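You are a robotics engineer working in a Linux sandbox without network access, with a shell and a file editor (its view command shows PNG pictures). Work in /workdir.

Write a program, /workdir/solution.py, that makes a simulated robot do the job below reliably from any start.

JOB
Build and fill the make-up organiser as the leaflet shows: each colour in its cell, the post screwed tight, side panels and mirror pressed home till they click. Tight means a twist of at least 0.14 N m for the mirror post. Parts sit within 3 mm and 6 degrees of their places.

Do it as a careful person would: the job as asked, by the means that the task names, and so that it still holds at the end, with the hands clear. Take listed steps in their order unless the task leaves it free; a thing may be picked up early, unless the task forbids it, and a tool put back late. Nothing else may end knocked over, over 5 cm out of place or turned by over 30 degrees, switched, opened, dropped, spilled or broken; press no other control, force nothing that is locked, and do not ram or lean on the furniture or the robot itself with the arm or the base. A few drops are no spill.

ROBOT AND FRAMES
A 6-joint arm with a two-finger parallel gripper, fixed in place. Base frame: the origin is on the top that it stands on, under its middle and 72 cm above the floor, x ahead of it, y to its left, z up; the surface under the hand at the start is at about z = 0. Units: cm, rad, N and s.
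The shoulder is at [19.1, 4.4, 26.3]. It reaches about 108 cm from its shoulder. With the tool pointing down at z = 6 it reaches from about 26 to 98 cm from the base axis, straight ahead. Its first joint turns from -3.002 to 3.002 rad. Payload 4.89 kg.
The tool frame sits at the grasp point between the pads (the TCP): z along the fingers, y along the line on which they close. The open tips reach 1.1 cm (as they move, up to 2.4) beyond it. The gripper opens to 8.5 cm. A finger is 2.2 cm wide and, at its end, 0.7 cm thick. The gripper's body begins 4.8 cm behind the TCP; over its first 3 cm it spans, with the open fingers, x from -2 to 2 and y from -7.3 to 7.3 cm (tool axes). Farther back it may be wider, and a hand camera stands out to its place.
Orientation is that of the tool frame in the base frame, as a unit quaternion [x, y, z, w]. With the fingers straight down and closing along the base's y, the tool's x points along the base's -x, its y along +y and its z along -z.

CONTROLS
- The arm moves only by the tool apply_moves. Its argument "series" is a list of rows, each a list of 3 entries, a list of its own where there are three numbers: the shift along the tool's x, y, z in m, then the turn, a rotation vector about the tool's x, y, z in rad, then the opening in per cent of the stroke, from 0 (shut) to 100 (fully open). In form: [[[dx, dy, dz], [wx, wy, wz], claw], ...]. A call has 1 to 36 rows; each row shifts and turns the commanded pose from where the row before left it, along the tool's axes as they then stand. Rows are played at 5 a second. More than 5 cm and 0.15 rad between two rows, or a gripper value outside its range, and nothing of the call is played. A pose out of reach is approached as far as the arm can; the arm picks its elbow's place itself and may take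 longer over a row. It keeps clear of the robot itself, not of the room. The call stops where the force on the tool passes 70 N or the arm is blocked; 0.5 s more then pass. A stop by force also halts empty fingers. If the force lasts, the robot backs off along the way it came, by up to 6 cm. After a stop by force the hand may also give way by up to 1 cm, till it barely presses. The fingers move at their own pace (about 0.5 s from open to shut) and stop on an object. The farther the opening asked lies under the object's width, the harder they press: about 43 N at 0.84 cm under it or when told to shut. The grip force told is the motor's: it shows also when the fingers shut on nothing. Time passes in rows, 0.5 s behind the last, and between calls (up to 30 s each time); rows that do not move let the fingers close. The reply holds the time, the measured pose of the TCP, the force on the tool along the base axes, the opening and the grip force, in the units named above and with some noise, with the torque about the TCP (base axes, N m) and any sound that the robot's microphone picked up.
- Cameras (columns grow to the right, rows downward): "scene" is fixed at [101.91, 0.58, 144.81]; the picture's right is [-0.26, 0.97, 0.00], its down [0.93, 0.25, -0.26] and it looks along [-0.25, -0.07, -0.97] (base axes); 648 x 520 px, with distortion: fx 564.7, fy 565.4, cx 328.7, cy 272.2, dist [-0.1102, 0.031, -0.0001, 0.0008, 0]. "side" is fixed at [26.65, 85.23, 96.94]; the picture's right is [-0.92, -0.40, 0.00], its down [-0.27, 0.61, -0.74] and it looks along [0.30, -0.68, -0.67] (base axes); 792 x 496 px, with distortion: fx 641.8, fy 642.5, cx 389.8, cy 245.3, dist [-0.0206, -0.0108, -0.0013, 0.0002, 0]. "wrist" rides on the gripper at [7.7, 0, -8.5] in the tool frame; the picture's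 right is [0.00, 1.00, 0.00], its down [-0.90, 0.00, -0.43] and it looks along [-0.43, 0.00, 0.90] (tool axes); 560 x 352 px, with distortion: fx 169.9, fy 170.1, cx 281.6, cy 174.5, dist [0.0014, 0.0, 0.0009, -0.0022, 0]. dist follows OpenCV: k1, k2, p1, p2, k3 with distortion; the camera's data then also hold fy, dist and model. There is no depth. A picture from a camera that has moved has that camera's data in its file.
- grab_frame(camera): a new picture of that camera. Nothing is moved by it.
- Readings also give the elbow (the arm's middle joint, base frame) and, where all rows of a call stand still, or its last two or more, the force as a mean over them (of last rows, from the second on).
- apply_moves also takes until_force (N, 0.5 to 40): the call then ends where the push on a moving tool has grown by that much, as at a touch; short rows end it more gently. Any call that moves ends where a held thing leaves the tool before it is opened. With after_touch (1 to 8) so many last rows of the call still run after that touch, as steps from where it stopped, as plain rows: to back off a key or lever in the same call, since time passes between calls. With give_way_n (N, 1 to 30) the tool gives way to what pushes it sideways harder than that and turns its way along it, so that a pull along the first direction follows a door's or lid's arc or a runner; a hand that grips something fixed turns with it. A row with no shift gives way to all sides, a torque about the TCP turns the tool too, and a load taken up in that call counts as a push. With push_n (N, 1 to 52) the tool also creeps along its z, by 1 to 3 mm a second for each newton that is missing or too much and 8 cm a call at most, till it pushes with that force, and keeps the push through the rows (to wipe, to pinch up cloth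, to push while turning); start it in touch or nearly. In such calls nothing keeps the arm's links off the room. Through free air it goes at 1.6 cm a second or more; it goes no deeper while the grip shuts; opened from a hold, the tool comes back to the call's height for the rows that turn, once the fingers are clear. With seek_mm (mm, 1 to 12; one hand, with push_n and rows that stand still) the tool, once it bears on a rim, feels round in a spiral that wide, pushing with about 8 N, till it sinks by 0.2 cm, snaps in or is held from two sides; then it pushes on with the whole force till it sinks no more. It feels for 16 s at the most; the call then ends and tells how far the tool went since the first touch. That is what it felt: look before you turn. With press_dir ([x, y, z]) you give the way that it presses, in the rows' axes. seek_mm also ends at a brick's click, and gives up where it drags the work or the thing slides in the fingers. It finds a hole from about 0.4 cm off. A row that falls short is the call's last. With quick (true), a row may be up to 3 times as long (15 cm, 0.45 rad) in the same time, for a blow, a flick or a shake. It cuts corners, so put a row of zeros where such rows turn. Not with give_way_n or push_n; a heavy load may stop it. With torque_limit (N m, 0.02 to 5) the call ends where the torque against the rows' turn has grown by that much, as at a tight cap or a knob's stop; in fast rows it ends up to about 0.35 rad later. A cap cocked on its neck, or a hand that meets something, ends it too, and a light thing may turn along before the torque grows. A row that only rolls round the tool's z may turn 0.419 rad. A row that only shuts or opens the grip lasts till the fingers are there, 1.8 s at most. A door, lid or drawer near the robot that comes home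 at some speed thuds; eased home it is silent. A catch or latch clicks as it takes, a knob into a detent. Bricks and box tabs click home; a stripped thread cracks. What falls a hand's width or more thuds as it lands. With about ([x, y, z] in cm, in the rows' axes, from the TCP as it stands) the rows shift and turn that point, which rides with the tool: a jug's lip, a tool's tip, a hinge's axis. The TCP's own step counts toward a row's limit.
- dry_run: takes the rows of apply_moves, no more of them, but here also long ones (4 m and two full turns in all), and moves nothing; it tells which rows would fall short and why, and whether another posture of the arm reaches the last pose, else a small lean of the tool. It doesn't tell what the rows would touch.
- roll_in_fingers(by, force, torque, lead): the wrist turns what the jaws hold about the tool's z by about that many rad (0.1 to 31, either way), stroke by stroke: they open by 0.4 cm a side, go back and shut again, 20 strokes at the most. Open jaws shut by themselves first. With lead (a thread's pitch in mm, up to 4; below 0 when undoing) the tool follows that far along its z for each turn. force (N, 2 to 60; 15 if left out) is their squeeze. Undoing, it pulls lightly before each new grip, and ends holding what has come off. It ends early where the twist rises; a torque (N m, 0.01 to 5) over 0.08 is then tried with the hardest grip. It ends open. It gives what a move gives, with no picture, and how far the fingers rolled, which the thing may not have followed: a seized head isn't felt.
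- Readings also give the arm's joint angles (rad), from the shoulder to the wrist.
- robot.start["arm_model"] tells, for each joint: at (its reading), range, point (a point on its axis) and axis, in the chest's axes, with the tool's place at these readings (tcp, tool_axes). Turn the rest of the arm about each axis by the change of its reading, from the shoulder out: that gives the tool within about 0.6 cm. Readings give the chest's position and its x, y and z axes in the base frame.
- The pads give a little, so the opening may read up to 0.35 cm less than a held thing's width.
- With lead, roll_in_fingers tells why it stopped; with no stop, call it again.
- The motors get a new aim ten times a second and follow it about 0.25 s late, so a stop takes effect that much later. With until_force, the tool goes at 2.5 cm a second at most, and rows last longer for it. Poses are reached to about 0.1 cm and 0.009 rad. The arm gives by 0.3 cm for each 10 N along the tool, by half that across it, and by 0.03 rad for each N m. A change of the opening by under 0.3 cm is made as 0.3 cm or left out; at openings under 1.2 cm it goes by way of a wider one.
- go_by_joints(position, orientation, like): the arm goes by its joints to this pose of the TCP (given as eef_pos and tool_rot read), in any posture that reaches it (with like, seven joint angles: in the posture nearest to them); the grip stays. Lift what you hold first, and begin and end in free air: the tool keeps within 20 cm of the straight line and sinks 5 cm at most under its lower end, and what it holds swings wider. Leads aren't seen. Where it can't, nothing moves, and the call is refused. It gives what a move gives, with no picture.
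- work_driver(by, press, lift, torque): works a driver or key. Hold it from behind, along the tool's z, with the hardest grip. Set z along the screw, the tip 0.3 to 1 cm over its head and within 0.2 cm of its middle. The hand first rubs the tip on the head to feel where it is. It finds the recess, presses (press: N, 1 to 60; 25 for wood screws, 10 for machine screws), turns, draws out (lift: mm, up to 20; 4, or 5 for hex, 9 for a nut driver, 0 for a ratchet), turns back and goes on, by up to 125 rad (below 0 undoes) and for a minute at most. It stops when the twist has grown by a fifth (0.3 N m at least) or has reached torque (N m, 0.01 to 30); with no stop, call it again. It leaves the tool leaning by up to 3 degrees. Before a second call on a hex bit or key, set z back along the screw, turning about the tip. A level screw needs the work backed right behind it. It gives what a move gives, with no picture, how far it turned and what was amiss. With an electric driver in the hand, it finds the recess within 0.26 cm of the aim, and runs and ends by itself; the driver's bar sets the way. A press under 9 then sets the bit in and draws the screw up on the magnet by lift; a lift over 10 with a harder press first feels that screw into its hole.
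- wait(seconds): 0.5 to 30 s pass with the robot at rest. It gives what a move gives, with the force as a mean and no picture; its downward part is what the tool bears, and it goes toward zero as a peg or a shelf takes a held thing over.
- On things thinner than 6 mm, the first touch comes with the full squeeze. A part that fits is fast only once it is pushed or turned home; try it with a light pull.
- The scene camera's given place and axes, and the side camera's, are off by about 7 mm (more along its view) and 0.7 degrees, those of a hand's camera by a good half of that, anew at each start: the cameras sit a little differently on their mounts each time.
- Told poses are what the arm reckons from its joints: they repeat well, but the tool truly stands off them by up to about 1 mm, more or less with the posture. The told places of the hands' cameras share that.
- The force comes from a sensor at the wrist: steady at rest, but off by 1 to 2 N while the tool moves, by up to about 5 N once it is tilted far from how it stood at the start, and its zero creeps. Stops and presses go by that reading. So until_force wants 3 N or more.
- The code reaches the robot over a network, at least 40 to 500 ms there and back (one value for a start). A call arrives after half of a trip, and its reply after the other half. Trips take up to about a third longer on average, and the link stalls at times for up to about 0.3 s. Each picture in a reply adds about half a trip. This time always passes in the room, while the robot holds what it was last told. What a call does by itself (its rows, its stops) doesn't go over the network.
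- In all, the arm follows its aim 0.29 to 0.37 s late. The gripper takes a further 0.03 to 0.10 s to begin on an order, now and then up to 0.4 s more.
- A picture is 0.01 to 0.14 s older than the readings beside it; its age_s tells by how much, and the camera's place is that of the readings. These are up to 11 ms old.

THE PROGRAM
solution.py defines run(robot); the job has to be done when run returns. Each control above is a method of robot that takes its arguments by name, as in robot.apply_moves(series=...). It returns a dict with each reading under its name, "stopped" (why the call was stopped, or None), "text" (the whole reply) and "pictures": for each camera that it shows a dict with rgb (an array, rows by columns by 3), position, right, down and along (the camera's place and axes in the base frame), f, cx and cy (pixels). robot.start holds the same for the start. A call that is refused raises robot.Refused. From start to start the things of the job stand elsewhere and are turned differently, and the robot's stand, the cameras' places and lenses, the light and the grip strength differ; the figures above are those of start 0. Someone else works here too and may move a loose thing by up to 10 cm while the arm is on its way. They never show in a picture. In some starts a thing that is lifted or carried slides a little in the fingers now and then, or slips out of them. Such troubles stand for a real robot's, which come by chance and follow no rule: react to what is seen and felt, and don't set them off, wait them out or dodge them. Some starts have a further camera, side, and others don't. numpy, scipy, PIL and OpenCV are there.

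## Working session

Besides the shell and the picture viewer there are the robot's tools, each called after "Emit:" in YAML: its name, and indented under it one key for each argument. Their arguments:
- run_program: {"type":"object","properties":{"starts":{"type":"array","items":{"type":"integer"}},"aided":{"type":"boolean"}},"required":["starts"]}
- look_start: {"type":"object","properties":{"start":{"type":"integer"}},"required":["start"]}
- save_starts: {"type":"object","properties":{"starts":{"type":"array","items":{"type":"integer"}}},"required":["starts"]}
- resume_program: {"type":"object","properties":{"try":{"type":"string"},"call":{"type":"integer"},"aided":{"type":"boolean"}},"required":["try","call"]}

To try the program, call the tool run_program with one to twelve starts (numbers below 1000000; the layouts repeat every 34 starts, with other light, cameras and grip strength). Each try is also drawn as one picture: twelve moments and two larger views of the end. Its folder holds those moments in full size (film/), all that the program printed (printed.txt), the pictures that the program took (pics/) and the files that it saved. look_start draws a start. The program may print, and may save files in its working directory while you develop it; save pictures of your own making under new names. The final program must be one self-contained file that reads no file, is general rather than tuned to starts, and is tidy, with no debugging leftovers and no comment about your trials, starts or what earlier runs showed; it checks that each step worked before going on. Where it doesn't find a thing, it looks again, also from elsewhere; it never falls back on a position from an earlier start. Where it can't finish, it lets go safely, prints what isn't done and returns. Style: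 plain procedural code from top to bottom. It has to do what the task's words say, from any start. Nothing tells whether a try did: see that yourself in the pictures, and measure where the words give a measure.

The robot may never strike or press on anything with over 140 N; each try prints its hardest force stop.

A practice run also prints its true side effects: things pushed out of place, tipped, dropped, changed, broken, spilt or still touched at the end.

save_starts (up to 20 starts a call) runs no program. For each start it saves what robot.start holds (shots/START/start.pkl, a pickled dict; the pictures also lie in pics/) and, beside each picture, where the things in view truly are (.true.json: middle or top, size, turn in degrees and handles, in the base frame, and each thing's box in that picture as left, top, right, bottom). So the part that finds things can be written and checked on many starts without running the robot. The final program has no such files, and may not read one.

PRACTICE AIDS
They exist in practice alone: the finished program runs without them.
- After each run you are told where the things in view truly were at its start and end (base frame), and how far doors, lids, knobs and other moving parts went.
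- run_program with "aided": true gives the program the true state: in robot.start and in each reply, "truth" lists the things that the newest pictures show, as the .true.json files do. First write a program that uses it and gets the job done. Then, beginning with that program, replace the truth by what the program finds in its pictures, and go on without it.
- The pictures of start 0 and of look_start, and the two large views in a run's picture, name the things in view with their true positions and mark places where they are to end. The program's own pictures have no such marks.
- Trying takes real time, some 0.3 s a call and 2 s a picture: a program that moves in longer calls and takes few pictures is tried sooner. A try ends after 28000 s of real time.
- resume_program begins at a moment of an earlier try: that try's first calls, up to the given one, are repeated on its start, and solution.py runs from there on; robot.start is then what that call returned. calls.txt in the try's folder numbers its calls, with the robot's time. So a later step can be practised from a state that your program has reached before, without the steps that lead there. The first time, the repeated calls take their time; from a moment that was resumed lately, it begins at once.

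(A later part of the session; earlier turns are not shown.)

```bash
cd /workdir; sed -n 1400,1800p solution.py
```

```text
    pose, share = slid(views, base, before, standing(job, base) + in_hand(job), (0.6, 0.3, 0.15, 0.15))
    if share < 0.4:
        for part, _ in fitted:
            part.pose = None
        find(job, views, base, before[:3, 3], 14, [before])
        lay(base.pose)
        pose, share = slid(views, base, base.pose, standing(job, base) + in_hand(job), (0.3, 0.15))
    lay(pose if share > 0.3 else before)
    return share > 0.3


def follow_board(job, views, board):
    """Finds the board anew, as far as the views show it clearly."""
    before = board.pose
    pose, share = slid(views, board, before, standing(job, board), (0.3, 0.15))
    if share > 0.5:
        board.pose = pose
    elif share < 0.25 and find(job, views, board, before[:3, 3], 14, [before]) and board.merit < SURE:
        board.pose = before


def follow_hold(job, view):
    """Finds how the held part lies between the pads, if the view clearly shows that it has slid down them."""
    part, held, trials = job.held, job.tool @ job.hold, []
    ups = np.array([job.taken_at[2, :3], held[2, :3]]) @ job.hold[:3, :3].T * (1, 0, 1)
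    drops = np.concatenate([np.outer(np.arange(0, SAG, 0.3), -up) for up in ups])
    for slide in frame(drops[:, None], np.outer((-0.1, 0, 0.1), Y)).reshape(-1, 4, 4):
        pose, share = fit([view], part, job.tool @ slide @ job.hold, BETWEEN_PADS, (0.3, 0.15, 0.15), pivot=job.tool)
        worth = share * agreement(job, [view], [seen_skin(view, part, pose, [])], pose)
        trials.append((worth / 1.3, pose) if misplacement(part, pose, held)[0] > 0.35 else (worth, held))
    job.hold = inv(job.tool) @ max(trials, key=lambda trial: trial[0])[1]


def missing(job, views, part):
    """Whether the views show something else where the part should be."""
    skins = [seen_skin(view, part, part.pose, standing(job, part) + in_hand(job)) for view in views]
    return sum(len(points) for points, _ in skins) > 40 and agreement(job, views, skins, part.pose) < 0.2


def review(job, views, parts):
    """Follows up those of the parts that the views show not to be where they were."""
    for part in parts:
        if part.pose is not None and missing(job, views, part):
            before = part.pose
            if not spot(job, views, part, before[:3, 3], 12) or part.merit < SURE:
                part.pose = before
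            part.done = part.done and at_home(job, part)


def look_around(job, views, part, centre):
    """Brings the base, the boards and the other loose parts near the centre up to date."""
    if solid_gaps(centre[None], [(job.base, job.base.pose)], 10)[0] < 10:
        follow_base(job, views)
    for board in job.boards:
        if board.pose is not None and solid_gaps(centre[None], [(board, board.pose)], 6)[0] < 6:
            follow_board(job, views, board)
    review(job, views, [other for other in job.parts if other is not part and not other.done
                        and other.pose is not None and norm(other.pose[:3, 3] - centre) < 16])


def locate(job, part):
    """Looks for the part where it was, then ever farther about, and lastly all over the table from close by."""
    spots = [(x, y, 30, 24) for x in (30, 0, -30) for y in (-12, 6)]
    spots += [(x, y, 20, 10) for x in range(42, -43, -14) for y in (-16, -2, 12)]
    places = [(place_of(job.layout, (x * part.board.side, y, 0)), far, reach) for x, y, far, reach in spots]
    if part.pose is not None:
        last = place_of(part.pose, part.middle) * (1, 1, 0) + 2 * Z
        places = [(last, 17, 8), (last, 27, 20)] + places
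    for point, far, reach in places:
        views = views_of(job, point, far)
        look_around(job, views, part, point)
        if part.board.pose is None:
            find_board(job, views, part.board)
        spot(job, views, part, point, reach)
        if part.merit > FOUND and (far > 17 or not part.known):
            point = place_of(part.pose, part.middle)
            spot(job, views_of(job, point, 17), part, point, 6)
        if part.known:
            break
    return part.known


def lookouts(job, tool):
    """Two free poses to look from with open fingers: straight behind the tool pose, and beside that."""
    for back in range(6, 20, 2):
        tools = tool @ frame([(0, 0, -back), (0, 6, -back), (0, -6, -back)])
        gap = room(job, tools, hand_balls(STROKE), obstacles(job))[0]
        if gap[0] > 0.5 and gap[1:].max() > 0.5:
            return tools[0], tools[1 + gap[1:].argmax()]
    raise Setback('there is no place to look from')


# ---------------------------------------------------------------------------------------------
# Taking, fitting and leaving a part

NUDGES = 0.13 * np.array([(0, 0), (1, 0), (0, 1), (0, -1), (-1, 0), (1, 1), (1, -1), (2, 0), (-1, 1), (-1, -1),
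                          (-2, 0)])          # shifts along the pads, and across them
BEYOND = 0.15                                # how far past its place a part is aimed, so that it surely gets there
SQUEEZE = 1.2                                # shut no farther on a wide part, or fingers that miss it reach the ground
TIGHT = 0.2                                  # the twist for the post, in N m


def take(job, part, choice):
    """Looks at the part from behind the chosen grip and takes it. If it lies otherwise, it gets one more look first."""
    behind, beside = lookouts(job, choice.pose @ choice.hand)
    job.opening, part.pose = STROKE, choice.pose
    travel(job, beside)
    views = [look(job)]
    move(job, behind)
    views.append(look(job))
    centre = place_of(part.pose, part.middle)
    look_around(job, views, part, centre)
    if not spot(job, views, part, centre, 6) or missing(job, views[1:], part):
        raise Setback('it does not show where it was')
    part.strayed = not part.strayed and np.any(misplacement(part, part.pose, choice.pose) > (1.5, 0.3))
    if part.strayed:
        return None
    choice = plan(job, part)
    if choice is None:
        return None
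    goal = choice.pose @ choice.hand
    job.grip, job.opening = choice.grip, choice.grip.opening
    change = twist(inv(behind) @ goal)
    if norm(change[:2]) > 2.5 or norm(change[3:]) > 0.35:
        travel(job, goal @ frame(-7 * Z))
    move(job, goal @ frame(-5 * Z), 1.5)
    if feel(job, goal, 6) > 0.3:
        job.grip.cost += 0.3
        move(job, job.aim @ frame(-6 * Z), 1)
        raise Setback('the fingers met something on their way')
    miss = twist(inv(job.tool) @ goal)
    set_fingers(job, (job.grip.width - SQUEEZE) * (job.grip.width > 2.7))
    if abs(job.width - job.grip.width) > min(0.45, 0.6 * job.grip.width):
        job.grip.cost += 0.3
        withdraw(job, max(job.width, job.grip.width) + TAKING, 6)
        raise Setback('the fingers did not close on it as they should')
    job.held, job.hold = part, frame(miss[:3] * (1, 0, 1), miss[3:] * Y) @ inv(choice.hand)
    job.taken_at, job.clicked = choice.pose, False
    return choice


def withdraw(job, opening, far):
    """Opens the fingers and draws them back."""
    if job.held:
        follow(job, [job.tool])
        job.held.pose, job.held = job.tool @ job.hold, None
    set_fingers(job, opening)
    if far:
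        move(job, job.aim @ frame(-far * Z), 1.2)


def set_down(job, goal):
    """Lowers the held part to the goal till it stands, shifting it a little if it meets a rim, and leaves it there."""
    tool, closing = goal @ inv(job.hold), (goal @ inv(job.hold))[:3, 1]
    travel(job, raised(tool, SAG + 0.5))
    for nudge in NUDGES[:5] @ [np.cross(closing, Z), closing]:
        move(job, frame(nudge + SAG * Z) @ tool, 1)
        if feel(job, frame(nudge - 0.8 * Z) @ tool, 4, 0.2) < 1.2:
            break
    withdraw(job, job.grip.width + LEAVING, 7)


def put_aside(job):
    """Sets the held part down at a spare place, or else where it was taken."""
    part = job.held
    goals = spare_poses(job, part, UPRIGHT)
    cost, goal = easiest_put(job, part, inv(job.hold), job.grip.width, goals, 2 * Z) if len(goals) else (np.inf, None)
    set_down(job, goal if cost < np.inf else job.taken_at)


def fingertips_at(pose, turns, pitches):
    """Tool poses that bring the shut fingertips down to this pose, turned and pitched by these angles."""
    tools = pose @ spin(turns)[:, None] @ DOWN @ frame(turn=np.outer(pitches, Y)) @ frame(-tip_length(0) * Z)
    return tools.reshape(-1, 4, 4)


def drag(job, part):
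    """Presses the shut fingertips on a part that they cannot get round, and draws it to where they can."""
    points, others, start = apply(part.pose, part.points), obstacles(job, part), part.pose
    top = points[(points[:, 2] - 0.5 * norm((points - points.mean(0))[:, :2], axis=1)).argmax()]
    tools, drags = fingertips_at(frame(top + 0.3 * Z), np.arange(8) * np.pi / 4, (0, 0.4, 0.7)), []
    for shift in np.concatenate([far * circle(1, 0.5) for far in (3, 6, 9)]):
        swept = points + np.linspace(0.3 * Z, shift + 0.3 * Z, 12)[:, None]
        if abs(place_of(inv(job.layout), top + shift)[1]) < 15 and solid_gaps(swept, others).min() > 0:
            costs = tool_costs(job, tools, [(way, 0, 0, others) for way in (0 * Z, shift / 2, shift, 4 * Z)])
            part.pose = levelled(part, frame(shift) @ start, others)
            ease = min([way.cost for way in takes(job, part, part.fitting + part.moving)] + [3])
            drags.append((costs.min() + ease + job.dice.random() / 2, shift, tools[costs.argmin()]))
    part.pose, part.known = start, False
    cost, shift, tool = min(drags, key=lambda trial: trial[0], default=(np.inf, None, None))
    if cost == np.inf:
        raise Setback('there is no way to take it')
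    job.opening = 0
    travel(job, raised(tool, 3))
    feel(job, raised(tool, -1.5), 6, 0.2)
    feel(job, frame(shift) @ job.aim, 15, 0.5)
    move(job, raised(job.aim, 4), 1)


def press_home(job):
    """Presses the held part down, harder step by step, till it clicks. Returns whether it is fast."""
    start = job.aim
    for depth in np.arange(0.25, 2.5, 0.25):
        if job.clicked or (force(job) - job.unloaded)[2] > 48:
            break
        follow(job, [raised(start, -depth)] * 2)
    if not job.clicked:
        follow(job, [raised(start, 0.6)] * 3)
        job.clicked = job.clicked or (force(job) - job.unloaded)[2] < -3.5
    follow(job, [start])
    return job.clicked


def insert(job, part, goal):
    """Feels the held part into its place. If it meets the rim, it is shifted a little, first as the rim pushes it."""
    seat, hover = inv(job.base.pose) @ goal, -part.way * (part.entry + 2.2)
    closing = (seat @ inv(job.hold))[:3, 1]
    sideways = np.array([np.cross(closing, part.way), closing])

    def tool_at(shift):
        return job.base.pose @ frame(shift) @ seat @ inv(job.hold)

    travel(job, tool_at(hover + Z))
    if job.grip.width > 1.2:                 # a thin part shows too little of itself between the fingers
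        follow_hold(job, look(job))
    for tries, nudge in enumerate(NUDGES, 1):
        move(job, tool_at(hover), 1)
        if not follow_base(job, [look(job)]) and not follow_base(job, views_of(job, job.base.pose[:3, 3], 30)):
            raise Setback('the base does not show clearly')
        if norm((tool_at(hover) - job.aim)[:3, 3]) > 1:
            travel(job, tool_at(hover))
        move(job, tool_at(nudge @ sideways + hover), 1)
        short = feel(job, tool_at(nudge @ sideways + BEYOND * part.way), 8 if part.way[2] else 3.5, 0.25) - BEYOND
        if tries == 1:
            sideways[sideways @ job.base.pose[:3, :3].T @ (force(job) - job.unloaded) < 0] *= -1
        in_place, has_slid = short < part.leeway, short > part.entry + 0.4
        if part.fastening == 'click' and (job.clicked or in_place or has_slid or tries == len(NUDGES)):
            in_place = press_home(job)
        if in_place:
            return short
        move(job, frame(job.base.pose[:3, :3] @ (hover + (short - has_slid) * part.way)) @ job.aim, 0.5)
        if has_slid or short < 0:
            break
    raise Setback('it does not go in')


def screw_tight(job, part):
    """Screws the held post down till it is tight."""
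    part.pose, job.held = job.base.pose @ part.home, None
    for _ in range(4):
        read(job, job.robot.roll_in_fingers(by=16, force=20, torque=TIGHT, lead=1))
        job.aim, job.opening = job.tool, job.width
        if 'rose to the torque' in str(job.reply['stopped']):
            return
    withdraw(job, job.grip.width + LEAVING, 7)
    raise Setback('it does not get tight')


def push_shut(job, drawer):
    """Pushes the drawer home by its knob, with the edges of the shut fingers. Returns how far out it stays."""
    pushes = fingertips_at(job.base.pose @ drawer.home @ frame((0, -5.7, 1.4)), (QUARTER, -QUARTER), (0, 0.2, -0.2))
    out = -job.base.pose[:3, 1]
    far = np.clip((drawer.pose - job.base.pose @ drawer.home)[:3, 3] @ out, 0, 4) + 0.8
    costs = tool_costs(job, pushes, [(out * shift, 0, 0, obstacles(job, drawer)) for shift in (0, far)])
    if costs.min() == np.inf:
        raise Setback('there is no room to push it shut')
    job.opening, push = 0, pushes[costs.argmin()]
    travel(job, frame(out * far + 3 * Z) @ push)
    if feel(job, frame(out * far) @ push, 5) > 0.5:
        raise Setback('the fingers met something on their way')
    short = feel(job, frame(-BEYOND * out) @ push, 4, 0.2) - BEYOND
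    drawer.pose = frame(short * out) @ job.base.pose @ drawer.home
    move(job, frame(out + Z) @ job.aim, 0.5)
    return short


def check(job, part, felt_home):
    """Looks whether the part that the fingers have just left is at home."""
    behind, beside = lookouts(job, job.aim)
    move(job, behind, 1.5)
    set_fingers(job, STROKE)
    views = [look(job)]
    move(job, beside)
    views.append(look(job))
    follow_base(job, views)
    others = standing(job, part)
    part.pose = slid(views, part, job.base.pose @ part.home, others, (0.2, 0.15))[0]
    shows = felt_home and at_home(job, part) and merit(job, views, part, part.pose, others) > FOUND
    part.done = (shows or spot(job, views, part, part.pose[:3, 3], 6)) and at_home(job, part)
    if not part.done:
        raise Setback('it does not sit in its place')


# ---------------------------------------------------------------------------------------------
# The job

def entered(job, part):
    """Whether the part stands in its place, if not yet pressed or screwed down."""
    homes = raised(job.base.pose @ part.home, np.arange(0, part.leeway, 0.1))
    return any(np.all(misplacement(part, part.pose, home) < (0.3, 0.11)) for home in homes)


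def advance(job, part):
    """Brings the part one step on: to a better rest, or home."""
    off, angle = misplacement(part, part.pose, job.base.pose @ part.home)
    if part.fastening in (None, 'slide') and at_home(job, part):
        part.done = True
        return
    if part.fastening == 'slide' and off < 3.5 and angle < 0.12:
        return check(job, part, push_shut(job, part) < 0.15)
    choice = plan(job, part)
    if choice is None:
        return drag(job, part)
    choice = take(job, part, choice)
    if choice is None:
        return
    if part.fastening in ('click', 'screw') and choice.final and entered(job, part):
        short = feel(job, raised(job.aim, -0.6), 8, 0.2)
        if part.fastening == 'click' and not press_home(job):
            raise Setback('it does not click')
    else:
        move(job, raised(job.aim, LIFT), 0.6)
        if not choice.final:
            return set_down(job, choice.goal)
        short = insert(job, part, choice.goal)
    if part.fastening == 'screw':
        screw_tight(job, part)
    if part.fastening in ('click', 'screw'):
        withdraw(job, job.grip.width + LEAVING, 0)
        part.pose, part.done = job.base.pose @ part.home, True
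        return move(job, job.aim @ frame(-6 * Z), 1.2)
    withdraw(job, job.grip.width + LEAVING, 5 * (part.fastening == 'slide'))
    check(job, part, push_shut(job, part) < 0.15 if part.fastening == 'slide' else short < 0.3)


def clear_hand(job):
    """Sets down what the fingers hold, and lifts them out of the way."""
    if job.held:
        put_aside(job)
    if job.aim[2, 3] < CRUISE:
        move(job, posture(job.arm, hoisted(job, job.aim, CRUISE)[None])[0][0], 2)


def install(job, part):
    """Gets the part home, starting afresh after each setback."""
    upset = False
    for _ in range(10):
        try:
            if upset:
                clear_hand(job)
            if not part.known and not any(locate(job, part) for _ in range(3)):
                print(f'{part.name}: it is nowhere to be seen')
                break
            advance(job, part)
            upset = False
        except Setback as trouble:
            print(f'{part.name}: {trouble}')
            upset, part.known = True, False
        if part.done:
            return
    raise Setback(f'the {part.name} does not get into its place')


def let_go(job):
    """Ends with the hand empty and clear, as gently as can be."""
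    try:
        clear_hand(job)
    except Setback:
        if job.held:
            feel(job, raised(job.aim, -job.aim[2, 3]), 4)
            withdraw(job, job.grip.width + LEAVING, 7)


def build(job):
    calibrate(job)
    survey(job)
    for part in job.parts:
        if not part.known:
            locate(job, part)
    for _ in range(3):
        for part in job.parts:
            if not part.done:
                install(job, part)
        views = views_of(job, place_of(job.base.pose, FLOOR * Z), 27)
        follow_base(job, views)
        review(job, views, [part for part in job.parts if part.fastening in (None, 'slide')])
        if all(part.done for part in job.parts):
            return


def run(robot):
    job = new_job(robot)
    for step in (build, let_go):
        try:
            step(job)
        except (Setback, robot.Refused) as trouble:
            print(f'Cannot go on: {trouble}')
    undone = [part.name for part in job.parts if not part.done]
    print('Not done: ' + ', '.join(undone) if undone else 'The organiser is built and filled.')
```

Emit:
run_program:
  starts: [130,131,132,133,134,135,136,137,138,139]
  aided: false

```text
start 130: the program ran to its end; ended at 1239 s after 502 calls; force stops 0; side effects: none; picture: runs/025_start130/film.png
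truly, at the start (base frame, cm): organiser base middle [60.1, -13.4, 1.8], turned 135.0 degrees; long divider middle [75.3, -40.5, 2.4], turned 130.0 degrees; short divider middle [86.6, -42.2, 2.4], turned -140.0 degrees; short divider middle [75.6, -29.2, 2.4], turned -140.0 degrees; nail varnish bottle middle [91.4, -27.0, 4.4], turned 130.0 degrees; nail varnish bottle middle [83.0, -38.0, 4.4], turned 130.0 degrees; nail varnish bottle middle [81.8, -24.7, 4.4], turned -167.0 degrees; nail varnish bottle middle [79.2, -33.4, 4.4], turned 130.0 degrees; nail varnish bottle middle [91.2, -34.3, 4.4], turned 24.0 degrees; nail varnish bottle middle [98.8, -31.1, 4.4], turned -88.0 degrees; top panel middle [50.3, 13.9, 2.4], turned 30.0 degrees; little drawer middle [38.0, 26.5, 2.5], turned 133.0 degrees; ring dish middle [39.1, 11.1, 2.2], turned 135.0 degrees; brush cup middle [32.2, 14.5, 4.5], turned 135.0 degrees; side panel middle [46.7, 3.5, 3.8], turned 135.0 degrees; side panel middle [43.1, 7.1, 3.8], turned 135.0 degrees
truly, at the end (base frame, cm): organiser base middle [60.1, -13.5, 1.8], turned 135.0 degrees; long divider middle [67.2, -17.9, 2.9], turned 135.0 degrees; short divider middle [68.5, -19.2, 2.9], turned -135.0 degrees; short divider middle [65.9, -16.5, 2.9], turned -135.0 degrees; nail varnish bottle middle [68.3, -21.9, 4.9], turned 127.0 degrees; nail varnish bottle middle [65.8, -19.2, 4.9], turned 131.0 degrees; nail varnish bottle middle [63.0, -16.5, 4.9], turned -167.0 degrees; nail varnish bottle middle [71.1, -19.1, 4.9], turned 130.0 degrees; nail varnish bottle middle [68.7, -16.5, 4.9], turned 36.0 degrees; nail varnish bottle middle [66.0, -13.9, 4.9], turned -95.0 degrees; top panel middle [59.4, -9.2, 6.1], turned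 -45.0 degrees; little drawer middle [60.1, -8.5, 3.3], turned -45.0 degrees; ring dish middle [59.5, -9.2, 7.5], turned 107.0 degrees; brush cup middle [53.8, -3.5, 5.0], turned 112.0 degrees; side panel middle [57.2, -7.0, 3.5], turned 135.0 degrees; side panel middle [61.7, -11.5, 3.5], turned 135.0 degrees
right short divider: it does not sit in its place
drawer: it does not sit in its place
The organiser is built and filled.

start 131: the program ran to its end; ended at 1127 s after 579 calls; force stops 0; side effects: none; picture: runs/025_start131/film.png
truly, at the start (base frame, cm): organiser base middle [60.1, -13.4, 1.8], turned 135.0 degrees; long divider middle [76.4, -41.0, 2.4], turned 139.0 degrees; short divider middle [87.8, -41.0, 2.4], turned -131.0 degrees; short divider middle [75.0, -29.7, 2.4], turned -131.0 degrees; nail varnish bottle middle [90.3, -25.2, 4.4], turned 139.0 degrees; nail varnish bottle middle [83.6, -37.3, 4.4], turned 139.0 degrees; nail varnish bottle middle [79.6, -23.3, 4.4], turned 18.0 degrees; nail varnish bottle middle [92.1, -31.8, 4.4], turned -86.0 degrees; nail varnish bottle middle [100.2, -31.3, 4.4], turned 86.0 degrees; nail varnish bottle middle [88.0, -20.1, 4.4], turned -76.0 degrees; top panel middle [58.5, 12.3, 1.5], turned 92.0 degrees; little drawer middle [43.3, 24.4, 2.8], turned -76.0 degrees; ring dish middle [39.2, 11.2, 2.2], turned 135.0 degrees; brush cup middle [31.1, 15.3, 4.5], turned -150.0 degrees; side panel middle [46.7, 3.6, 3.8], turned 135.0 degrees; side panel middle [43.2, 7.2, 3.8], turned 135.0 degrees
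truly, at the end (base frame, cm): organiser base middle [59.9, -13.6, 1.8], turned 135.0 degrees; long divider middle [67.1, -18.0, 2.9], turned 136.0 degrees; short divider middle [68.5, -19.3, 2.9], turned -135.0 degrees; short divider middle [65.7, -16.6, 2.9], turned -135.0 degrees; nail varnish bottle middle [68.4, -22.0, 4.9], turned 130.0 degrees; nail varnish bottle middle [65.9, -19.4, 4.9], turned 152.0 degrees; nail varnish bottle middle [63.1, -16.7, 4.9], turned 11.0 degrees; nail varnish bottle middle [71.1, -19.4, 4.9], turned -96.0 degrees; nail varnish bottle middle [68.4, -16.6, 4.9], turned 99.0 degrees; nail varnish bottle middle [65.8, -13.9, 4.9], turned -75.0 degrees; top panel middle [59.4, -9.5, 6.1], turned 135.0 degrees; little drawer middle [60.0, -8.7, 3.3], turned 135.0 degrees; ring dish middle [59.4, -9.4, 7.5], turned 98.0 degrees; brush cup middle [53.6, -3.8, 5.0], turned -54.0 degrees; side panel middle [61.6, -11.6, 3.5], turned 135.0 degrees; side panel middle [57.1, -7.1, 3.5], turned 135.0 degrees
long divider: it slipped out of the fingers
right short divider: it does not sit in its place
brush cup: it slipped out of the fingers
The organiser is built and filled.

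start 132: the program ran to its end; ended at 836 s after 403 calls; force stops 0; side effects: none; picture: runs/025_start132/film.png
truly, at the start (base frame, cm): organiser base middle [60.1, -13.4, 1.8], turned 135.0 degrees; long divider middle [76.2, -40.5, 2.4], turned 133.0 degrees; short divider middle [87.5, -41.5, 2.4], turned -137.0 degrees; short divider middle [75.8, -29.2, 2.4], turned -137.0 degrees; nail varnish bottle middle [91.5, -26.1, 4.4], turned 133.0 degrees; nail varnish bottle middle [83.7, -37.5, 4.4], turned 133.0 degrees; nail varnish bottle middle [100.9, -33.1, 4.4], turned -74.0 degrees; nail varnish bottle middle [86.9, -31.3, 4.4], turned -29.0 degrees; nail varnish bottle middle [85.4, -24.9, 4.4], turned 104.0 degrees; nail varnish bottle middle [82.3, -19.7, 4.4], turned -179.0 degrees; top panel middle [51.3, 12.4, 2.4], turned 135.0 degrees; little drawer middle [45.4, 25.7, 2.6], turned -8.0 degrees; ring dish middle [39.1, 11.1, 2.2], turned 135.0 degrees; brush cup middle [27.8, 23.4, 2.4], turned -132.0 degrees; side panel middle [46.7, 3.5, 3.8], turned 135.0 degrees; side panel middle [43.1, 7.1, 3.8], turned 135.0 degrees
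truly, at the end (base frame, cm): organiser base middle [60.1, -13.4, 1.8], turned 135.0 degrees; long divider middle [67.1, -17.8, 2.9], turned 135.0 degrees; short divider middle [68.5, -19.2, 2.9], turned -135.0 degrees; short divider middle [65.8, -16.5, 2.9], turned -135.0 degrees; nail varnish bottle middle [68.6, -21.9, 4.9], turned 127.0 degrees; nail varnish bottle middle [65.9, -19.1, 4.9], turned 136.0 degrees; nail varnish bottle middle [63.0, -16.4, 4.9], turned -99.0 degrees; nail varnish bottle middle [71.1, -19.2, 4.9], turned -28.0 degrees; nail varnish bottle middle [68.5, -16.5, 4.9], turned 125.0 degrees; nail varnish bottle middle [65.8, -13.7, 4.9], turned 172.0 degrees; top panel middle [59.6, -9.2, 6.1], turned 135.0 degrees; little drawer middle [60.2, -8.5, 3.3], turned 135.0 degrees; ring dish middle [59.6, -9.1, 7.5], turned 115.0 degrees; brush cup middle [53.9, -3.5, 5.0], turned -146.0 degrees; side panel middle [61.8, -11.5, 3.5], turned 135.0 degrees; side panel middle [57.3, -6.9, 3.5], turned 135.0 degrees
The organiser is built and filled.

start 133: the program ran to its end; ended at 1017 s after 427 calls; force stops 0; side effects: none; picture: runs/025_start133/film.png
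truly, at the start (base frame, cm): organiser base middle [60.1, -13.4, 1.8], turned 135.0 degrees; long divider middle [75.9, -39.6, 2.4], turned 131.0 degrees; short divider middle [87.1, -41.1, 2.4], turned -139.0 degrees; short divider middle [76.0, -28.3, 2.4], turned -139.0 degrees; nail varnish bottle middle [91.8, -25.9, 4.4], turned 131.0 degrees; nail varnish bottle middle [83.5, -37.0, 4.4], turned 131.0 degrees; nail varnish bottle middle [84.0, -26.1, 4.4], turned -141.0 degrees; nail varnish bottle middle [100.1, -31.4, 4.4], turned 123.0 degrees; nail varnish bottle middle [95.6, -35.7, 4.4], turned 117.0 degrees; nail varnish bottle middle [81.9, -11.7, 1.5], turned 42.0 degrees; top panel middle [53.5, 10.6, 2.4], turned -176.0 degrees; little drawer middle [38.8, 24.0, 2.8], turned -99.0 degrees; ring dish middle [39.1, 11.1, 2.2], turned 135.0 degrees; brush cup middle [32.2, 14.5, 4.5], turned 135.0 degrees; side panel middle [46.7, 3.5, 3.8], turned 135.0 degrees; side panel middle [43.1, 7.1, 3.8], turned 135.0 degrees
truly, at the end (base frame, cm): organiser base middle [59.9, -13.5, 1.8], turned 135.0 degrees; long divider middle [67.0, -17.9, 2.9], turned 135.0 degrees; short divider middle [68.3, -19.2, 2.9], turned -135.0 degrees; short divider middle [65.6, -16.5, 2.9], turned -135.0 degrees; nail varnish bottle middle [68.3, -21.8, 4.9], turned 130.0 degrees; nail varnish bottle middle [65.6, -19.1, 4.9], turned 160.0 degrees; nail varnish bottle middle [63.0, -16.5, 4.9], turned -128.0 degrees; nail varnish bottle middle [70.9, -19.1, 4.9], turned 129.0 degrees; nail varnish bottle middle [68.3, -16.6, 4.9], turned 103.0 degrees; nail varnish bottle middle [65.5, -13.8, 4.9], turned 177.0 degrees; top panel middle [59.3, -9.3, 6.1], turned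 135.0 degrees; little drawer middle [60.0, -8.6, 3.3], turned 135.0 degrees; ring dish middle [59.2, -9.3, 7.5], turned 120.0 degrees; brush cup middle [53.5, -3.7, 5.0], turned 108.0 degrees; side panel middle [61.6, -11.6, 3.5], turned 135.0 degrees; side panel middle [57.0, -7.1, 3.5], turned 135.0 degrees
The organiser is built and filled.

start 134: the program ran to its end; ended at 988 s after 428 calls; force stops 0; side effects: none; picture: runs/025_start134/film.png
truly, at the start (base frame, cm): organiser base middle [60.1, -13.8, 1.8], turned 136.0 degrees; long divider middle [74.9, -41.0, 2.4], turned 133.0 degrees; short divider middle [86.2, -42.1, 2.4], turned -137.0 degrees; short divider middle [74.6, -29.7, 2.4], turned -137.0 degrees; nail varnish bottle middle [90.3, -26.7, 4.4], turned 133.0 degrees; nail varnish bottle middle [82.4, -38.1, 4.4], turned 133.0 degrees; nail varnish bottle middle [77.3, -14.7, 1.5], turned -140.0 degrees; nail varnish bottle middle [78.3, -33.7, 4.4], turned 133.0 degrees; nail varnish bottle middle [90.8, -34.9, 4.4], turned -141.0 degrees; nail varnish bottle middle [102.7, -38.7, 1.6], turned 41.0 degrees; top panel middle [56.3, 8.7, 1.7], turned -55.0 degrees; little drawer middle [39.3, 25.2, 2.8], turned -99.0 degrees; ring dish middle [39.1, 11.1, 2.2], turned 135.0 degrees; brush cup middle [31.3, 13.4, 4.5], turned -132.0 degrees; side panel middle [46.7, 3.5, 3.8], turned 135.0 degrees; side panel middle [43.1, 7.1, 3.8], turned 135.0 degrees
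truly, at the end (base frame, cm): organiser base middle [60.1, -13.8, 1.8], turned 136.0 degrees; long divider middle [67.3, -18.0, 2.9], turned 136.0 degrees; short divider middle [68.7, -19.3, 2.9], turned -134.0 degrees; short divider middle [65.9, -16.7, 2.9], turned -134.0 degrees; nail varnish bottle middle [68.8, -22.0, 4.9], turned 126.0 degrees; nail varnish bottle middle [65.9, -19.5, 4.9], turned 145.0 degrees; nail varnish bottle middle [63.4, -16.7, 4.9], turned -33.0 degrees; nail varnish bottle middle [71.3, -19.2, 4.9], turned 151.0 degrees; nail varnish bottle middle [68.7, -16.5, 4.9], turned -143.0 degrees; nail varnish bottle middle [65.9, -13.8, 4.9], turned 33.0 degrees; top panel middle [59.5, -9.6, 6.1], turned -44.0 degrees; little drawer middle [60.1, -8.8, 3.3], turned 136.0 degrees; ring dish middle [59.4, -9.6, 7.5], turned 124.0 degrees; brush cup middle [53.7, -4.1, 5.0], turned -102.0 degrees; side panel middle [57.1, -7.3, 3.5], turned 136.0 degrees; side panel middle [61.8, -11.7, 3.5], turned 136.0 degrees
The organiser is built and filled.

start 135: the program ran to its end; ended at 857 s after 394 calls; force stops 0; side effects: none; picture: runs/025_start135/film.png
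truly, at the start (base frame, cm): organiser base middle [60.1, -13.4, 1.8], turned 135.0 degrees; long divider middle [76.0, -40.6, 2.4], turned 135.0 degrees; short divider middle [87.3, -41.3, 2.4], turned -135.0 degrees; short divider middle [75.3, -29.3, 2.4], turned -135.0 degrees; nail varnish bottle middle [90.9, -25.8, 4.4], turned 135.0 degrees; nail varnish bottle middle [83.4, -37.5, 4.4], turned 135.0 degrees; nail varnish bottle middle [101.1, -22.6, 1.2], turned -110.0 degrees; nail varnish bottle middle [79.2, -33.2, 4.4], turned 135.0 degrees; nail varnish bottle middle [95.2, -37.6, 4.4], turned 10.0 degrees; nail varnish bottle middle [75.9, -20.6, 3.7], turned 126.0 degrees; top panel middle [54.6, 16.3, 1.7], turned -103.0 degrees; little drawer middle [38.6, 23.4, 2.8], turned -80.0 degrees; ring dish middle [39.1, 11.1, 2.2], turned 135.0 degrees; brush cup middle [32.2, 14.5, 4.5], turned 135.0 degrees; side panel middle [46.7, 3.5, 3.8], turned 135.0 degrees; side panel middle [43.1, 7.1, 3.8], turned 135.0 degrees
truly, at the end (base frame, cm): organiser base middle [60.1, -13.4, 1.8], turned 135.0 degrees; long divider middle [67.2, -17.8, 2.9], turned 135.0 degrees; short divider middle [68.5, -19.1, 2.9], turned -135.0 degrees; short divider middle [65.9, -16.5, 2.9], turned -135.0 degrees; nail varnish bottle middle [68.5, -21.9, 4.9], turned 128.0 degrees; nail varnish bottle middle [65.9, -19.3, 4.9], turned 135.0 degrees; nail varnish bottle middle [101.1, -22.6, 1.2], turned -110.0 degrees; nail varnish bottle middle [79.2, -33.2, 4.4], turned 135.0 degrees; nail varnish bottle middle [95.2, -37.6, 4.4], turned 10.0 degrees; nail varnish bottle middle [75.9, -20.6, 3.7], turned 126.0 degrees; top panel middle [59.5, -9.1, 6.1], turned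 -45.0 degrees; little drawer middle [60.2, -8.5, 3.3], turned 135.0 degrees; ring dish middle [39.1, 11.1, 2.2], turned 135.0 degrees; brush cup middle [32.2, 14.5, 4.5], turned 135.0 degrees; side panel middle [61.8, -11.4, 3.5], turned 135.0 degrees; side panel middle [57.3, -6.9, 3.5], turned -45.0 degrees
right side panel: it slipped out of the fingers
drawer: it does not sit in its place
orange bottle: the fingers did not close on it as they should
orange bottle: the fingers did not close on it as they should
orange bottle: the fingers did not close on it as they should
orange bottle: the fingers did not close on it as they should
orange bottle: the fingers did not close on it as they should
orange bottle: the fingers did not close on it as they should
orange bottle: the fingers did not close on it as they should
orange bottle: the fingers did not close on it as they should
orange bottle: the fingers did not close on it as they should
orange bottle: it does not show where it was
Cannot go on: the orange bottle does not get into its place
Not done: orange bottle, blue bottle, teal bottle, yellow bottle, brush cup, ring dish, mirror post, mirror

start 136: the program ran to its end; ended at 1029 s after 532 calls; force stops 0; side effects: none; picture: runs/025_start136/film.png
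truly, at the start (base frame, cm): organiser base middle [60.4, -13.6, 1.8], turned 133.0 degrees; long divider middle [76.0, -40.7, 2.4], turned 135.0 degrees; short divider middle [87.3, -41.4, 2.4], turned -135.0 degrees; short divider middle [75.3, -29.3, 2.4], turned -135.0 degrees; nail varnish bottle middle [90.9, -25.8, 4.4], turned 135.0 degrees; nail varnish bottle middle [83.4, -37.5, 4.4], turned 135.0 degrees; nail varnish bottle middle [89.6, -20.6, 4.4], turned 48.0 degrees; nail varnish bottle middle [83.3, -24.7, 4.4], turned 115.0 degrees; nail varnish bottle middle [101.5, -40.1, 1.5], turned -133.0 degrees; nail varnish bottle middle [84.7, -16.5, 4.4], turned -138.0 degrees; top panel middle [53.5, 10.3, 2.4], turned -105.0 degrees; little drawer middle [43.6, 25.6, 2.7], turned 2.0 degrees; ring dish middle [38.8, 10.1, 2.2], turned 137.0 degrees; brush cup middle [34.3, 16.4, 4.5], turned -47.0 degrees; side panel middle [46.6, 2.8, 3.8], turned 137.0 degrees; side panel middle [42.9, 6.2, 3.8], turned 137.0 degrees
truly, at the end (base frame, cm): organiser base middle [60.1, -13.9, 1.8], turned 134.0 degrees; long divider middle [67.1, -18.4, 2.9], turned 134.0 degrees; short divider middle [68.4, -19.8, 2.9], turned -136.0 degrees; short divider middle [65.8, -17.1, 2.9], turned -136.0 degrees; nail varnish bottle middle [68.3, -22.5, 4.9], turned 127.0 degrees; nail varnish bottle middle [65.6, -19.8, 4.9], turned 119.0 degrees; nail varnish bottle middle [63.1, -17.0, 4.9], turned 45.0 degrees; nail varnish bottle middle [71.1, -19.8, 4.9], turned 115.0 degrees; nail varnish bottle middle [68.6, -17.2, 4.9], turned -70.0 degrees; nail varnish bottle middle [65.8, -14.4, 4.9], turned -153.0 degrees; top panel middle [59.6, -9.7, 6.1], turned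 -46.0 degrees; little drawer middle [60.3, -9.0, 3.3], turned 134.0 degrees; ring dish middle [59.7, -9.6, 7.5], turned 120.0 degrees; brush cup middle [54.1, -3.8, 5.0], turned -85.0 degrees; side panel middle [61.9, -12.0, 3.5], turned 134.0 degrees; side panel middle [57.4, -7.4, 3.5], turned 134.0 degrees
The organiser is built and filled.

start 137: the program ran to its end; ended at 1112 s after 445 calls; force stops 0; side effects: none; picture: runs/025_start137/film.png
truly, at the start (base frame, cm): organiser base middle [60.1, -13.4, 1.8], turned 135.0 degrees; long divider middle [74.9, -41.3, 2.4], turned 136.0 degrees; short divider middle [86.2, -41.8, 2.4], turned -134.0 degrees; short divider middle [73.9, -30.0, 2.4], turned -134.0 degrees; nail varnish bottle middle [89.4, -26.1, 4.4], turned 136.0 degrees; nail varnish bottle middle [82.3, -38.0, 4.4], turned 136.0 degrees; nail varnish bottle middle [90.8, -34.8, 4.4], turned 98.0 degrees; nail varnish bottle middle [77.9, -33.8, 4.4], turned 136.0 degrees; nail varnish bottle middle [86.0, -19.1, 4.4], turned -24.0 degrees; nail varnish bottle middle [96.6, -29.9, 4.4], turned 86.0 degrees; top panel middle [52.9, 11.5, 2.4], turned -16.0 degrees; little drawer middle [41.0, 24.3, 2.8], turned 133.0 degrees; ring dish middle [38.7, 10.4, 2.2], turned 137.0 degrees; brush cup middle [27.2, 23.0, 2.4], turned 42.0 degrees; side panel middle [46.5, 3.1, 3.8], turned 137.0 degrees; side panel middle [42.9, 6.5, 3.8], turned 137.0 degrees
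truly, at the end (base frame, cm): organiser base middle [60.1, -13.4, 1.8], turned 135.0 degrees; long divider middle [67.2, -17.8, 2.9], turned 135.0 degrees; short divider middle [68.5, -19.2, 2.9], turned -135.0 degrees; short divider middle [65.8, -16.5, 2.9], turned -135.0 degrees; nail varnish bottle middle [68.6, -21.9, 4.9], turned 132.0 degrees; nail varnish bottle middle [66.0, -19.1, 4.9], turned 137.0 degrees; nail varnish bottle middle [63.3, -16.6, 4.9], turned 95.0 degrees; nail varnish bottle middle [71.2, -19.2, 4.9], turned 147.0 degrees; nail varnish bottle middle [68.4, -16.6, 4.9], turned -34.0 degrees; nail varnish bottle middle [65.9, -13.7, 4.9], turned 81.0 degrees; top panel middle [59.5, -9.1, 6.1], turned -45.0 degrees; little drawer middle [60.2, -8.5, 3.3], turned 135.0 degrees; ring dish middle [59.6, -9.2, 7.5], turned 121.0 degrees; brush cup middle [53.9, -3.6, 5.0], turned 101.0 degrees; side panel middle [61.8, -11.4, 3.5], turned 135.0 degrees; side panel middle [57.3, -6.9, 3.5], turned 135.0 degrees
left short divider: it slipped out of the fingers
The organiser is built and filled.

start 138: the program ran to its end; ended at 978 s after 412 calls; force stops 0; side effects: none; picture: runs/025_start138/film.png
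truly, at the start (base frame, cm): organiser base middle [63.6, -9.9, 1.8], turned 135.0 degrees; long divider middle [79.5, -36.1, 2.4], turned 135.0 degrees; short divider middle [90.9, -36.9, 2.4], turned -135.0 degrees; short divider middle [78.9, -24.8, 2.4], turned -135.0 degrees; nail varnish bottle middle [94.5, -21.4, 4.4], turned 135.0 degrees; nail varnish bottle middle [87.0, -33.0, 4.4], turned 135.0 degrees; nail varnish bottle middle [86.8, -17.8, 4.4], turned 135.0 degrees; nail varnish bottle middle [82.8, -28.7, 4.4], turned 135.0 degrees; nail varnish bottle middle [91.0, -15.0, 4.4], turned 122.0 degrees; nail varnish bottle middle [88.1, -23.7, 4.4], turned -79.0 degrees; top panel middle [57.0, 20.3, 1.5], turned 113.0 degrees; little drawer middle [49.5, 26.7, 2.8], turned 141.0 degrees; ring dish middle [42.4, 13.7, 2.2], turned 136.0 degrees; brush cup middle [35.5, 17.0, 4.5], turned 136.0 degrees; side panel middle [50.1, 6.2, 3.8], turned 136.0 degrees; side panel middle [46.5, 9.7, 3.8], turned 136.0 degrees
truly, at the end (base frame, cm): organiser base middle [63.6, -10.0, 1.8], turned 135.0 degrees; long divider middle [70.7, -14.3, 2.9], turned 135.0 degrees; short divider middle [72.0, -15.6, 2.9], turned -135.0 degrees; short divider middle [69.3, -13.0, 2.9], turned -135.0 degrees; nail varnish bottle middle [72.1, -18.3, 4.9], turned 132.0 degrees; nail varnish bottle middle [69.5, -15.6, 4.9], turned 134.0 degrees; nail varnish bottle middle [66.6, -13.0, 4.9], turned 135.0 degrees; nail varnish bottle middle [74.7, -15.6, 4.9], turned 124.0 degrees; nail varnish bottle middle [72.1, -13.1, 4.9], turned 112.0 degrees; nail varnish bottle middle [69.3, -10.2, 4.9], turned -79.0 degrees; top panel middle [63.0, -5.7, 6.1], turned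 136.0 degrees; little drawer middle [63.7, -5.0, 3.3], turned 135.0 degrees; ring dish middle [63.0, -5.7, 7.5], turned 111.0 degrees; brush cup middle [57.3, 0.0, 5.0], turned 104.0 degrees; side panel middle [65.3, -8.0, 3.5], turned 135.0 degrees; side panel middle [60.7, -3.5, 3.5], turned 135.0 degrees
mirror post: it slipped out of the fingers
The organiser is built and filled.

start 139: the program ran to its end; ended at 1006 s after 441 calls; force stops 0; side effects: none; picture: runs/025_start139/film.png
truly, at the start (base frame, cm): organiser base middle [60.1, -13.4, 1.8], turned 135.0 degrees; long divider middle [75.7, -40.6, 2.4], turned 136.0 degrees; short divider middle [87.0, -41.2, 2.4], turned -134.0 degrees; short divider middle [74.8, -29.3, 2.4], turned -134.0 degrees; nail varnish bottle middle [90.3, -25.5, 4.4], turned 136.0 degrees; nail varnish bottle middle [83.1, -37.3, 4.4], turned 136.0 degrees; nail varnish bottle middle [93.5, -36.0, 4.4], turned 26.0 degrees; nail varnish bottle middle [88.8, -33.1, 4.4], turned 11.0 degrees; nail varnish bottle middle [98.0, -28.8, 4.4], turned 31.0 degrees; nail varnish bottle middle [81.7, -19.6, 4.4], turned -89.0 degrees; top panel middle [51.3, 16.2, 2.1], turned 11.0 degrees; little drawer middle [39.4, 26.3, 2.7], turned 109.0 degrees; ring dish middle [39.0, 10.6, 2.2], turned 135.0 degrees; brush cup middle [27.2, 21.7, 2.4], turned 44.0 degrees; side panel middle [46.6, 3.0, 3.8], turned 135.0 degrees; side panel middle [43.1, 6.6, 3.8], turned 135.0 degrees
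truly, at the end (base frame, cm): organiser base middle [60.1, -13.4, 1.8], turned 135.0 degrees; long divider middle [67.2, -17.8, 2.9], turned 135.0 degrees; short divider middle [68.5, -19.2, 2.9], turned -135.0 degrees; short divider middle [65.8, -16.5, 2.9], turned -135.0 degrees; nail varnish bottle middle [68.7, -21.9, 4.9], turned 129.0 degrees; nail varnish bottle middle [66.0, -19.2, 4.9], turned 135.0 degrees; nail varnish bottle middle [63.3, -16.5, 4.9], turned 19.0 degrees; nail varnish bottle middle [71.3, -19.1, 4.9], turned 21.0 degrees; nail varnish bottle middle [68.7, -16.5, 4.9], turned 26.0 degrees; nail varnish bottle middle [65.8, -13.7, 4.9], turned -88.0 degrees; top panel middle [59.5, -9.2, 6.1], turned -45.0 degrees; little drawer middle [60.2, -8.6, 3.3], turned 135.0 degrees; ring dish middle [59.6, -9.1, 7.5], turned 113.0 degrees; brush cup middle [53.9, -3.6, 5.0], turned 11.0 degrees; side panel middle [61.8, -11.5, 3.5], turned 135.0 degrees; side panel middle [57.2, -6.9, 3.5], turned 135.0 degrees
The organiser is built and filled.
```

```bash
cd /workdir; ls runs/025_start135; cat runs/025_start135/calls.txt | cut -c1-170 | sed -n 215,300p
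```

```text
calls.txt
film
film.png
pics
printed.txt
solution.py
215 475.9 s apply_moves
216 476.0 s grab_frame
217 487.6 s apply_moves
218 487.8 s grab_frame
219 489.4 s apply_moves
220 489.5 s grab_frame
221 492.0 s apply_moves
222 496.4 s apply_moves
223 497.5 s apply_moves
224 500.1 s apply_moves
225 504.3 s apply_moves
226 504.4 s grab_frame
227 506.2 s apply_moves
228 506.3 s grab_frame
229 507.6 s apply_moves
230 513.0 s apply_moves
231 514.0 s apply_moves
232 515.1 s apply_moves
233 517.1 s apply_moves
234 518.2 s apply_moves
235 519.6 s apply_moves
236 519.7 s grab_frame
237 521.1 s apply_moves
238 521.2 s grab_frame
239 525.5 s apply_moves
240 525.6 s grab_frame
241 527.0 s apply_moves
242 527.1 s grab_frame
243 532.2 s apply_moves
244 536.6 s apply_moves
245 537.7 s apply_moves
246 540.3 s apply_moves
247 547.0 s apply_moves
248 547.1 s grab_frame
249 548.8 s apply_moves
250 549.0 s grab_frame
251 550.2 s apply_moves
252 555.6 s apply_moves
253 556.8 s apply_moves
254 557.9 s apply_moves
255 559.9 s apply_moves
256 561.3 s apply_moves
257 561.4 s grab_frame
258 563.1 s apply_moves
259 563.2 s grab_frame
260 567.5 s apply_moves
261 567.6 s grab_frame
262 569.3 s apply_moves
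263 569.4 s grab_frame
264 574.1 s apply_moves
265 578.5 s apply_moves
266 579.7 s apply_moves
267 580.9 s apply_moves
268 583.0 s apply_moves
269 584.0 s apply_moves
270 585.6 s apply_moves
271 587.2 s apply_moves
272 587.3 s grab_frame
273 591.5 s apply_moves
274 591.6 s grab_frame
275 599.4 s apply_moves
276 599.5 s grab_frame
277 601.3 s apply_moves
278 601.4 s grab_frame
279 605.8 s apply_moves
280 610.2 s apply_moves
281 611.6 s apply_moves
282 612.7 s apply_moves
283 614.7 s apply_moves
284 616.3 s apply_moves
285 617.9 s apply_moves
286 618.1 s grab_frame
287 622.0 s apply_moves
288 622.1 s grab_frame
289 629.7 s apply_moves
290 630.0 s grab_frame
291 631.4 s apply_moves
292 631.5 s grab_frame
293 636.3 s apply_moves
294 640.7 s apply_moves
295 641.8 s apply_moves
296 643.0 s apply_moves
297 645.2 s apply_moves
298 646.2 s apply_moves
299 647.8 s apply_moves
300 649.4 s apply_moves
```

View /workdir/runs/025_start135/film.png

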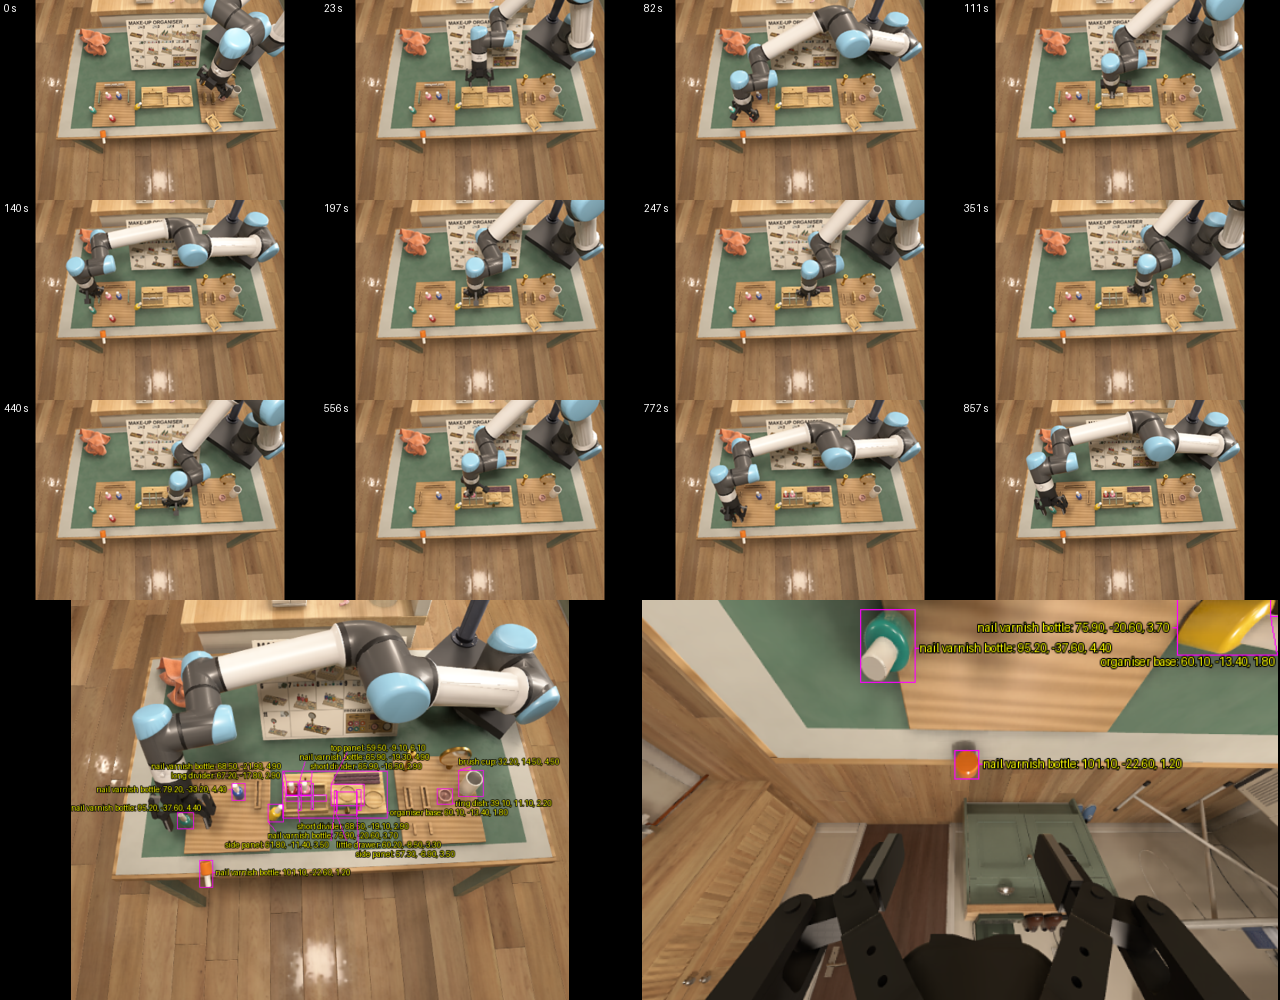

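```bash
cd /workdir/dev; cat sheet.py; cat rebuild.py; ls ../runs/025_start135/pics | tail -70 | head -70 | tr '\n' ' '; python sheet.py 025 135 255 395
```

```text
import sys,glob,json,os,cv2,numpy as np
def pics(run,n):
    d='/workdir/runs/%03d_start%d'%(run,n)
    calls=[(int(l.split()[0]),float(l.split()[1])) for l in open(d+'/calls.txt') if 'grab_frame' in l]
    files=sorted(f for f in glob.glob(d+'/pics/*.png') if not os.path.basename(f).startswith('000'))
    files.sort(key=lambda f:int(os.path.basename(f).split('_')[0]))
    assert len(files)==len(calls),(len(files),len(calls))
    return [(c,t,f) for (c,t),f in zip(calls,files)]
if __name__=='__main__':
    run,n,a,b=map(int,sys.argv[1:5]); cols=int(sys.argv[5]) if len(sys.argv)>5 else 3; ims=[]
    for c,t,f in pics(run,n):
        if a<=c<=b:
            im=cv2.resize(cv2.imread(f),(560,352)); j=json.load(open(f[:-3]+'json'))
            cv2.putText(im,'%d %.0fs %s'%(c,t,np.round(j['position'],1)),(4,345),0,.55,(0,255,255),2); ims.append(im)
    while len(ims)%cols: ims.append(0*ims[0])
    cv2.imwrite('/tmp/a.png',np.vstack([np.hstack(ims[i:i+cols]) for i in range(0,len(ims),cols)])); print(len(ims))
"""job state from the pictures of a plain run"""
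from dbg import *
from sheet import pics
import core, json
class Pics:
    def __init__(s,run,n,ref):
        s.P=pics(run,n); s.i=0; s.start=pickle.load(open(glob.glob('/workdir/runs/%03d_start%d'%ref)[0]+'/log.pkl','rb'))[0]
        p=s.start['pictures']['wrist']; s.off=inv(frame(s.start['eef_pos'],Rotation.from_quat(s.start['tool_rot']).as_rotvec()))@s.cam(p)
    def cam(s,p):
        T=frame(p['position']); T[:3,:3]=Rotation.from_matrix(np.transpose([p[k] for k in('right','down','along')])).as_matrix(); return T
    def grab_frame(s,camera):
        c,t,f=s.P[s.i]; s.i+=1; assert camera in f,(camera,f)
        p=json.load(open(f[:-3]+'json')); p['rgb']=cv2.imread(f)[...,::-1].copy(); job=s.job
        if camera=='wrist': job.aim=job.tool=s.cam(p)@inv(s.off); job.joints=solve_joints(job.arm,job.tool[None])[0][0]
        elif s.i<7: read(job,s.start)
        return dict(pictures={camera:p})
    def seek(s,call): s.i=[c for c,t,f in s.P].index(call)
def rebuilt(run,n,ref):
    r=Pics(run,n,ref); job=new_job(r); r.job=job
    old=core.travel,core.vantage; core.travel=lambda *a:0; core.vantage=lambda *a:0
    calibrate(job); survey(job); core.travel,core.vantage=old; return job
313_wrist.json 313_wrist.png 315_wrist.json 315_wrist.png 317_wrist.json 317_wrist.png 326_wrist.json 326_wrist.png 328_wrist.json 328_wrist.png 330_wrist.json 330_wrist.png 332_wrist.json 332_wrist.png 341_wrist.json 341_wrist.png 344_wrist.json 344_wrist.png 346_wrist.json 346_wrist.png 348_wrist.json 348_wrist.png 356_wrist.json 356_wrist.png 358_wrist.json 358_wrist.png 361_wrist.json 361_wrist.png 363_wrist.json 363_wrist.png 372_wrist.json 372_wrist.png 374_wrist.json 374_wrist.png 376_wrist.json 376_wrist.png 378_wrist.json 378_wrist.png 387_wrist.json 387_wrist.png 389_wrist.json 389_wrist.png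 391_wrist.json 391_wrist.png 393_wrist.json 393_wrist.png 402_wrist.json 402_wrist.png 404_wrist.json 404_wrist.png 406_wrist.json 406_wrist.png 408_wrist.json 408_wrist.png 417_wrist.json 417_wrist.png 419_wrist.json 419_wrist.png 422_wrist.json 422_wrist.png 424_wrist.json 424_wrist.png 432_wrist.json 432_wrist.png 434_wrist.json 434_wrist.png 436_wrist.json 436_wrist.png 438_wrist.json 438_wrist.png 42
```

```bash
cd /workdir/dev; python sheet.py 025 135 255 320 4
```

```text
20
```

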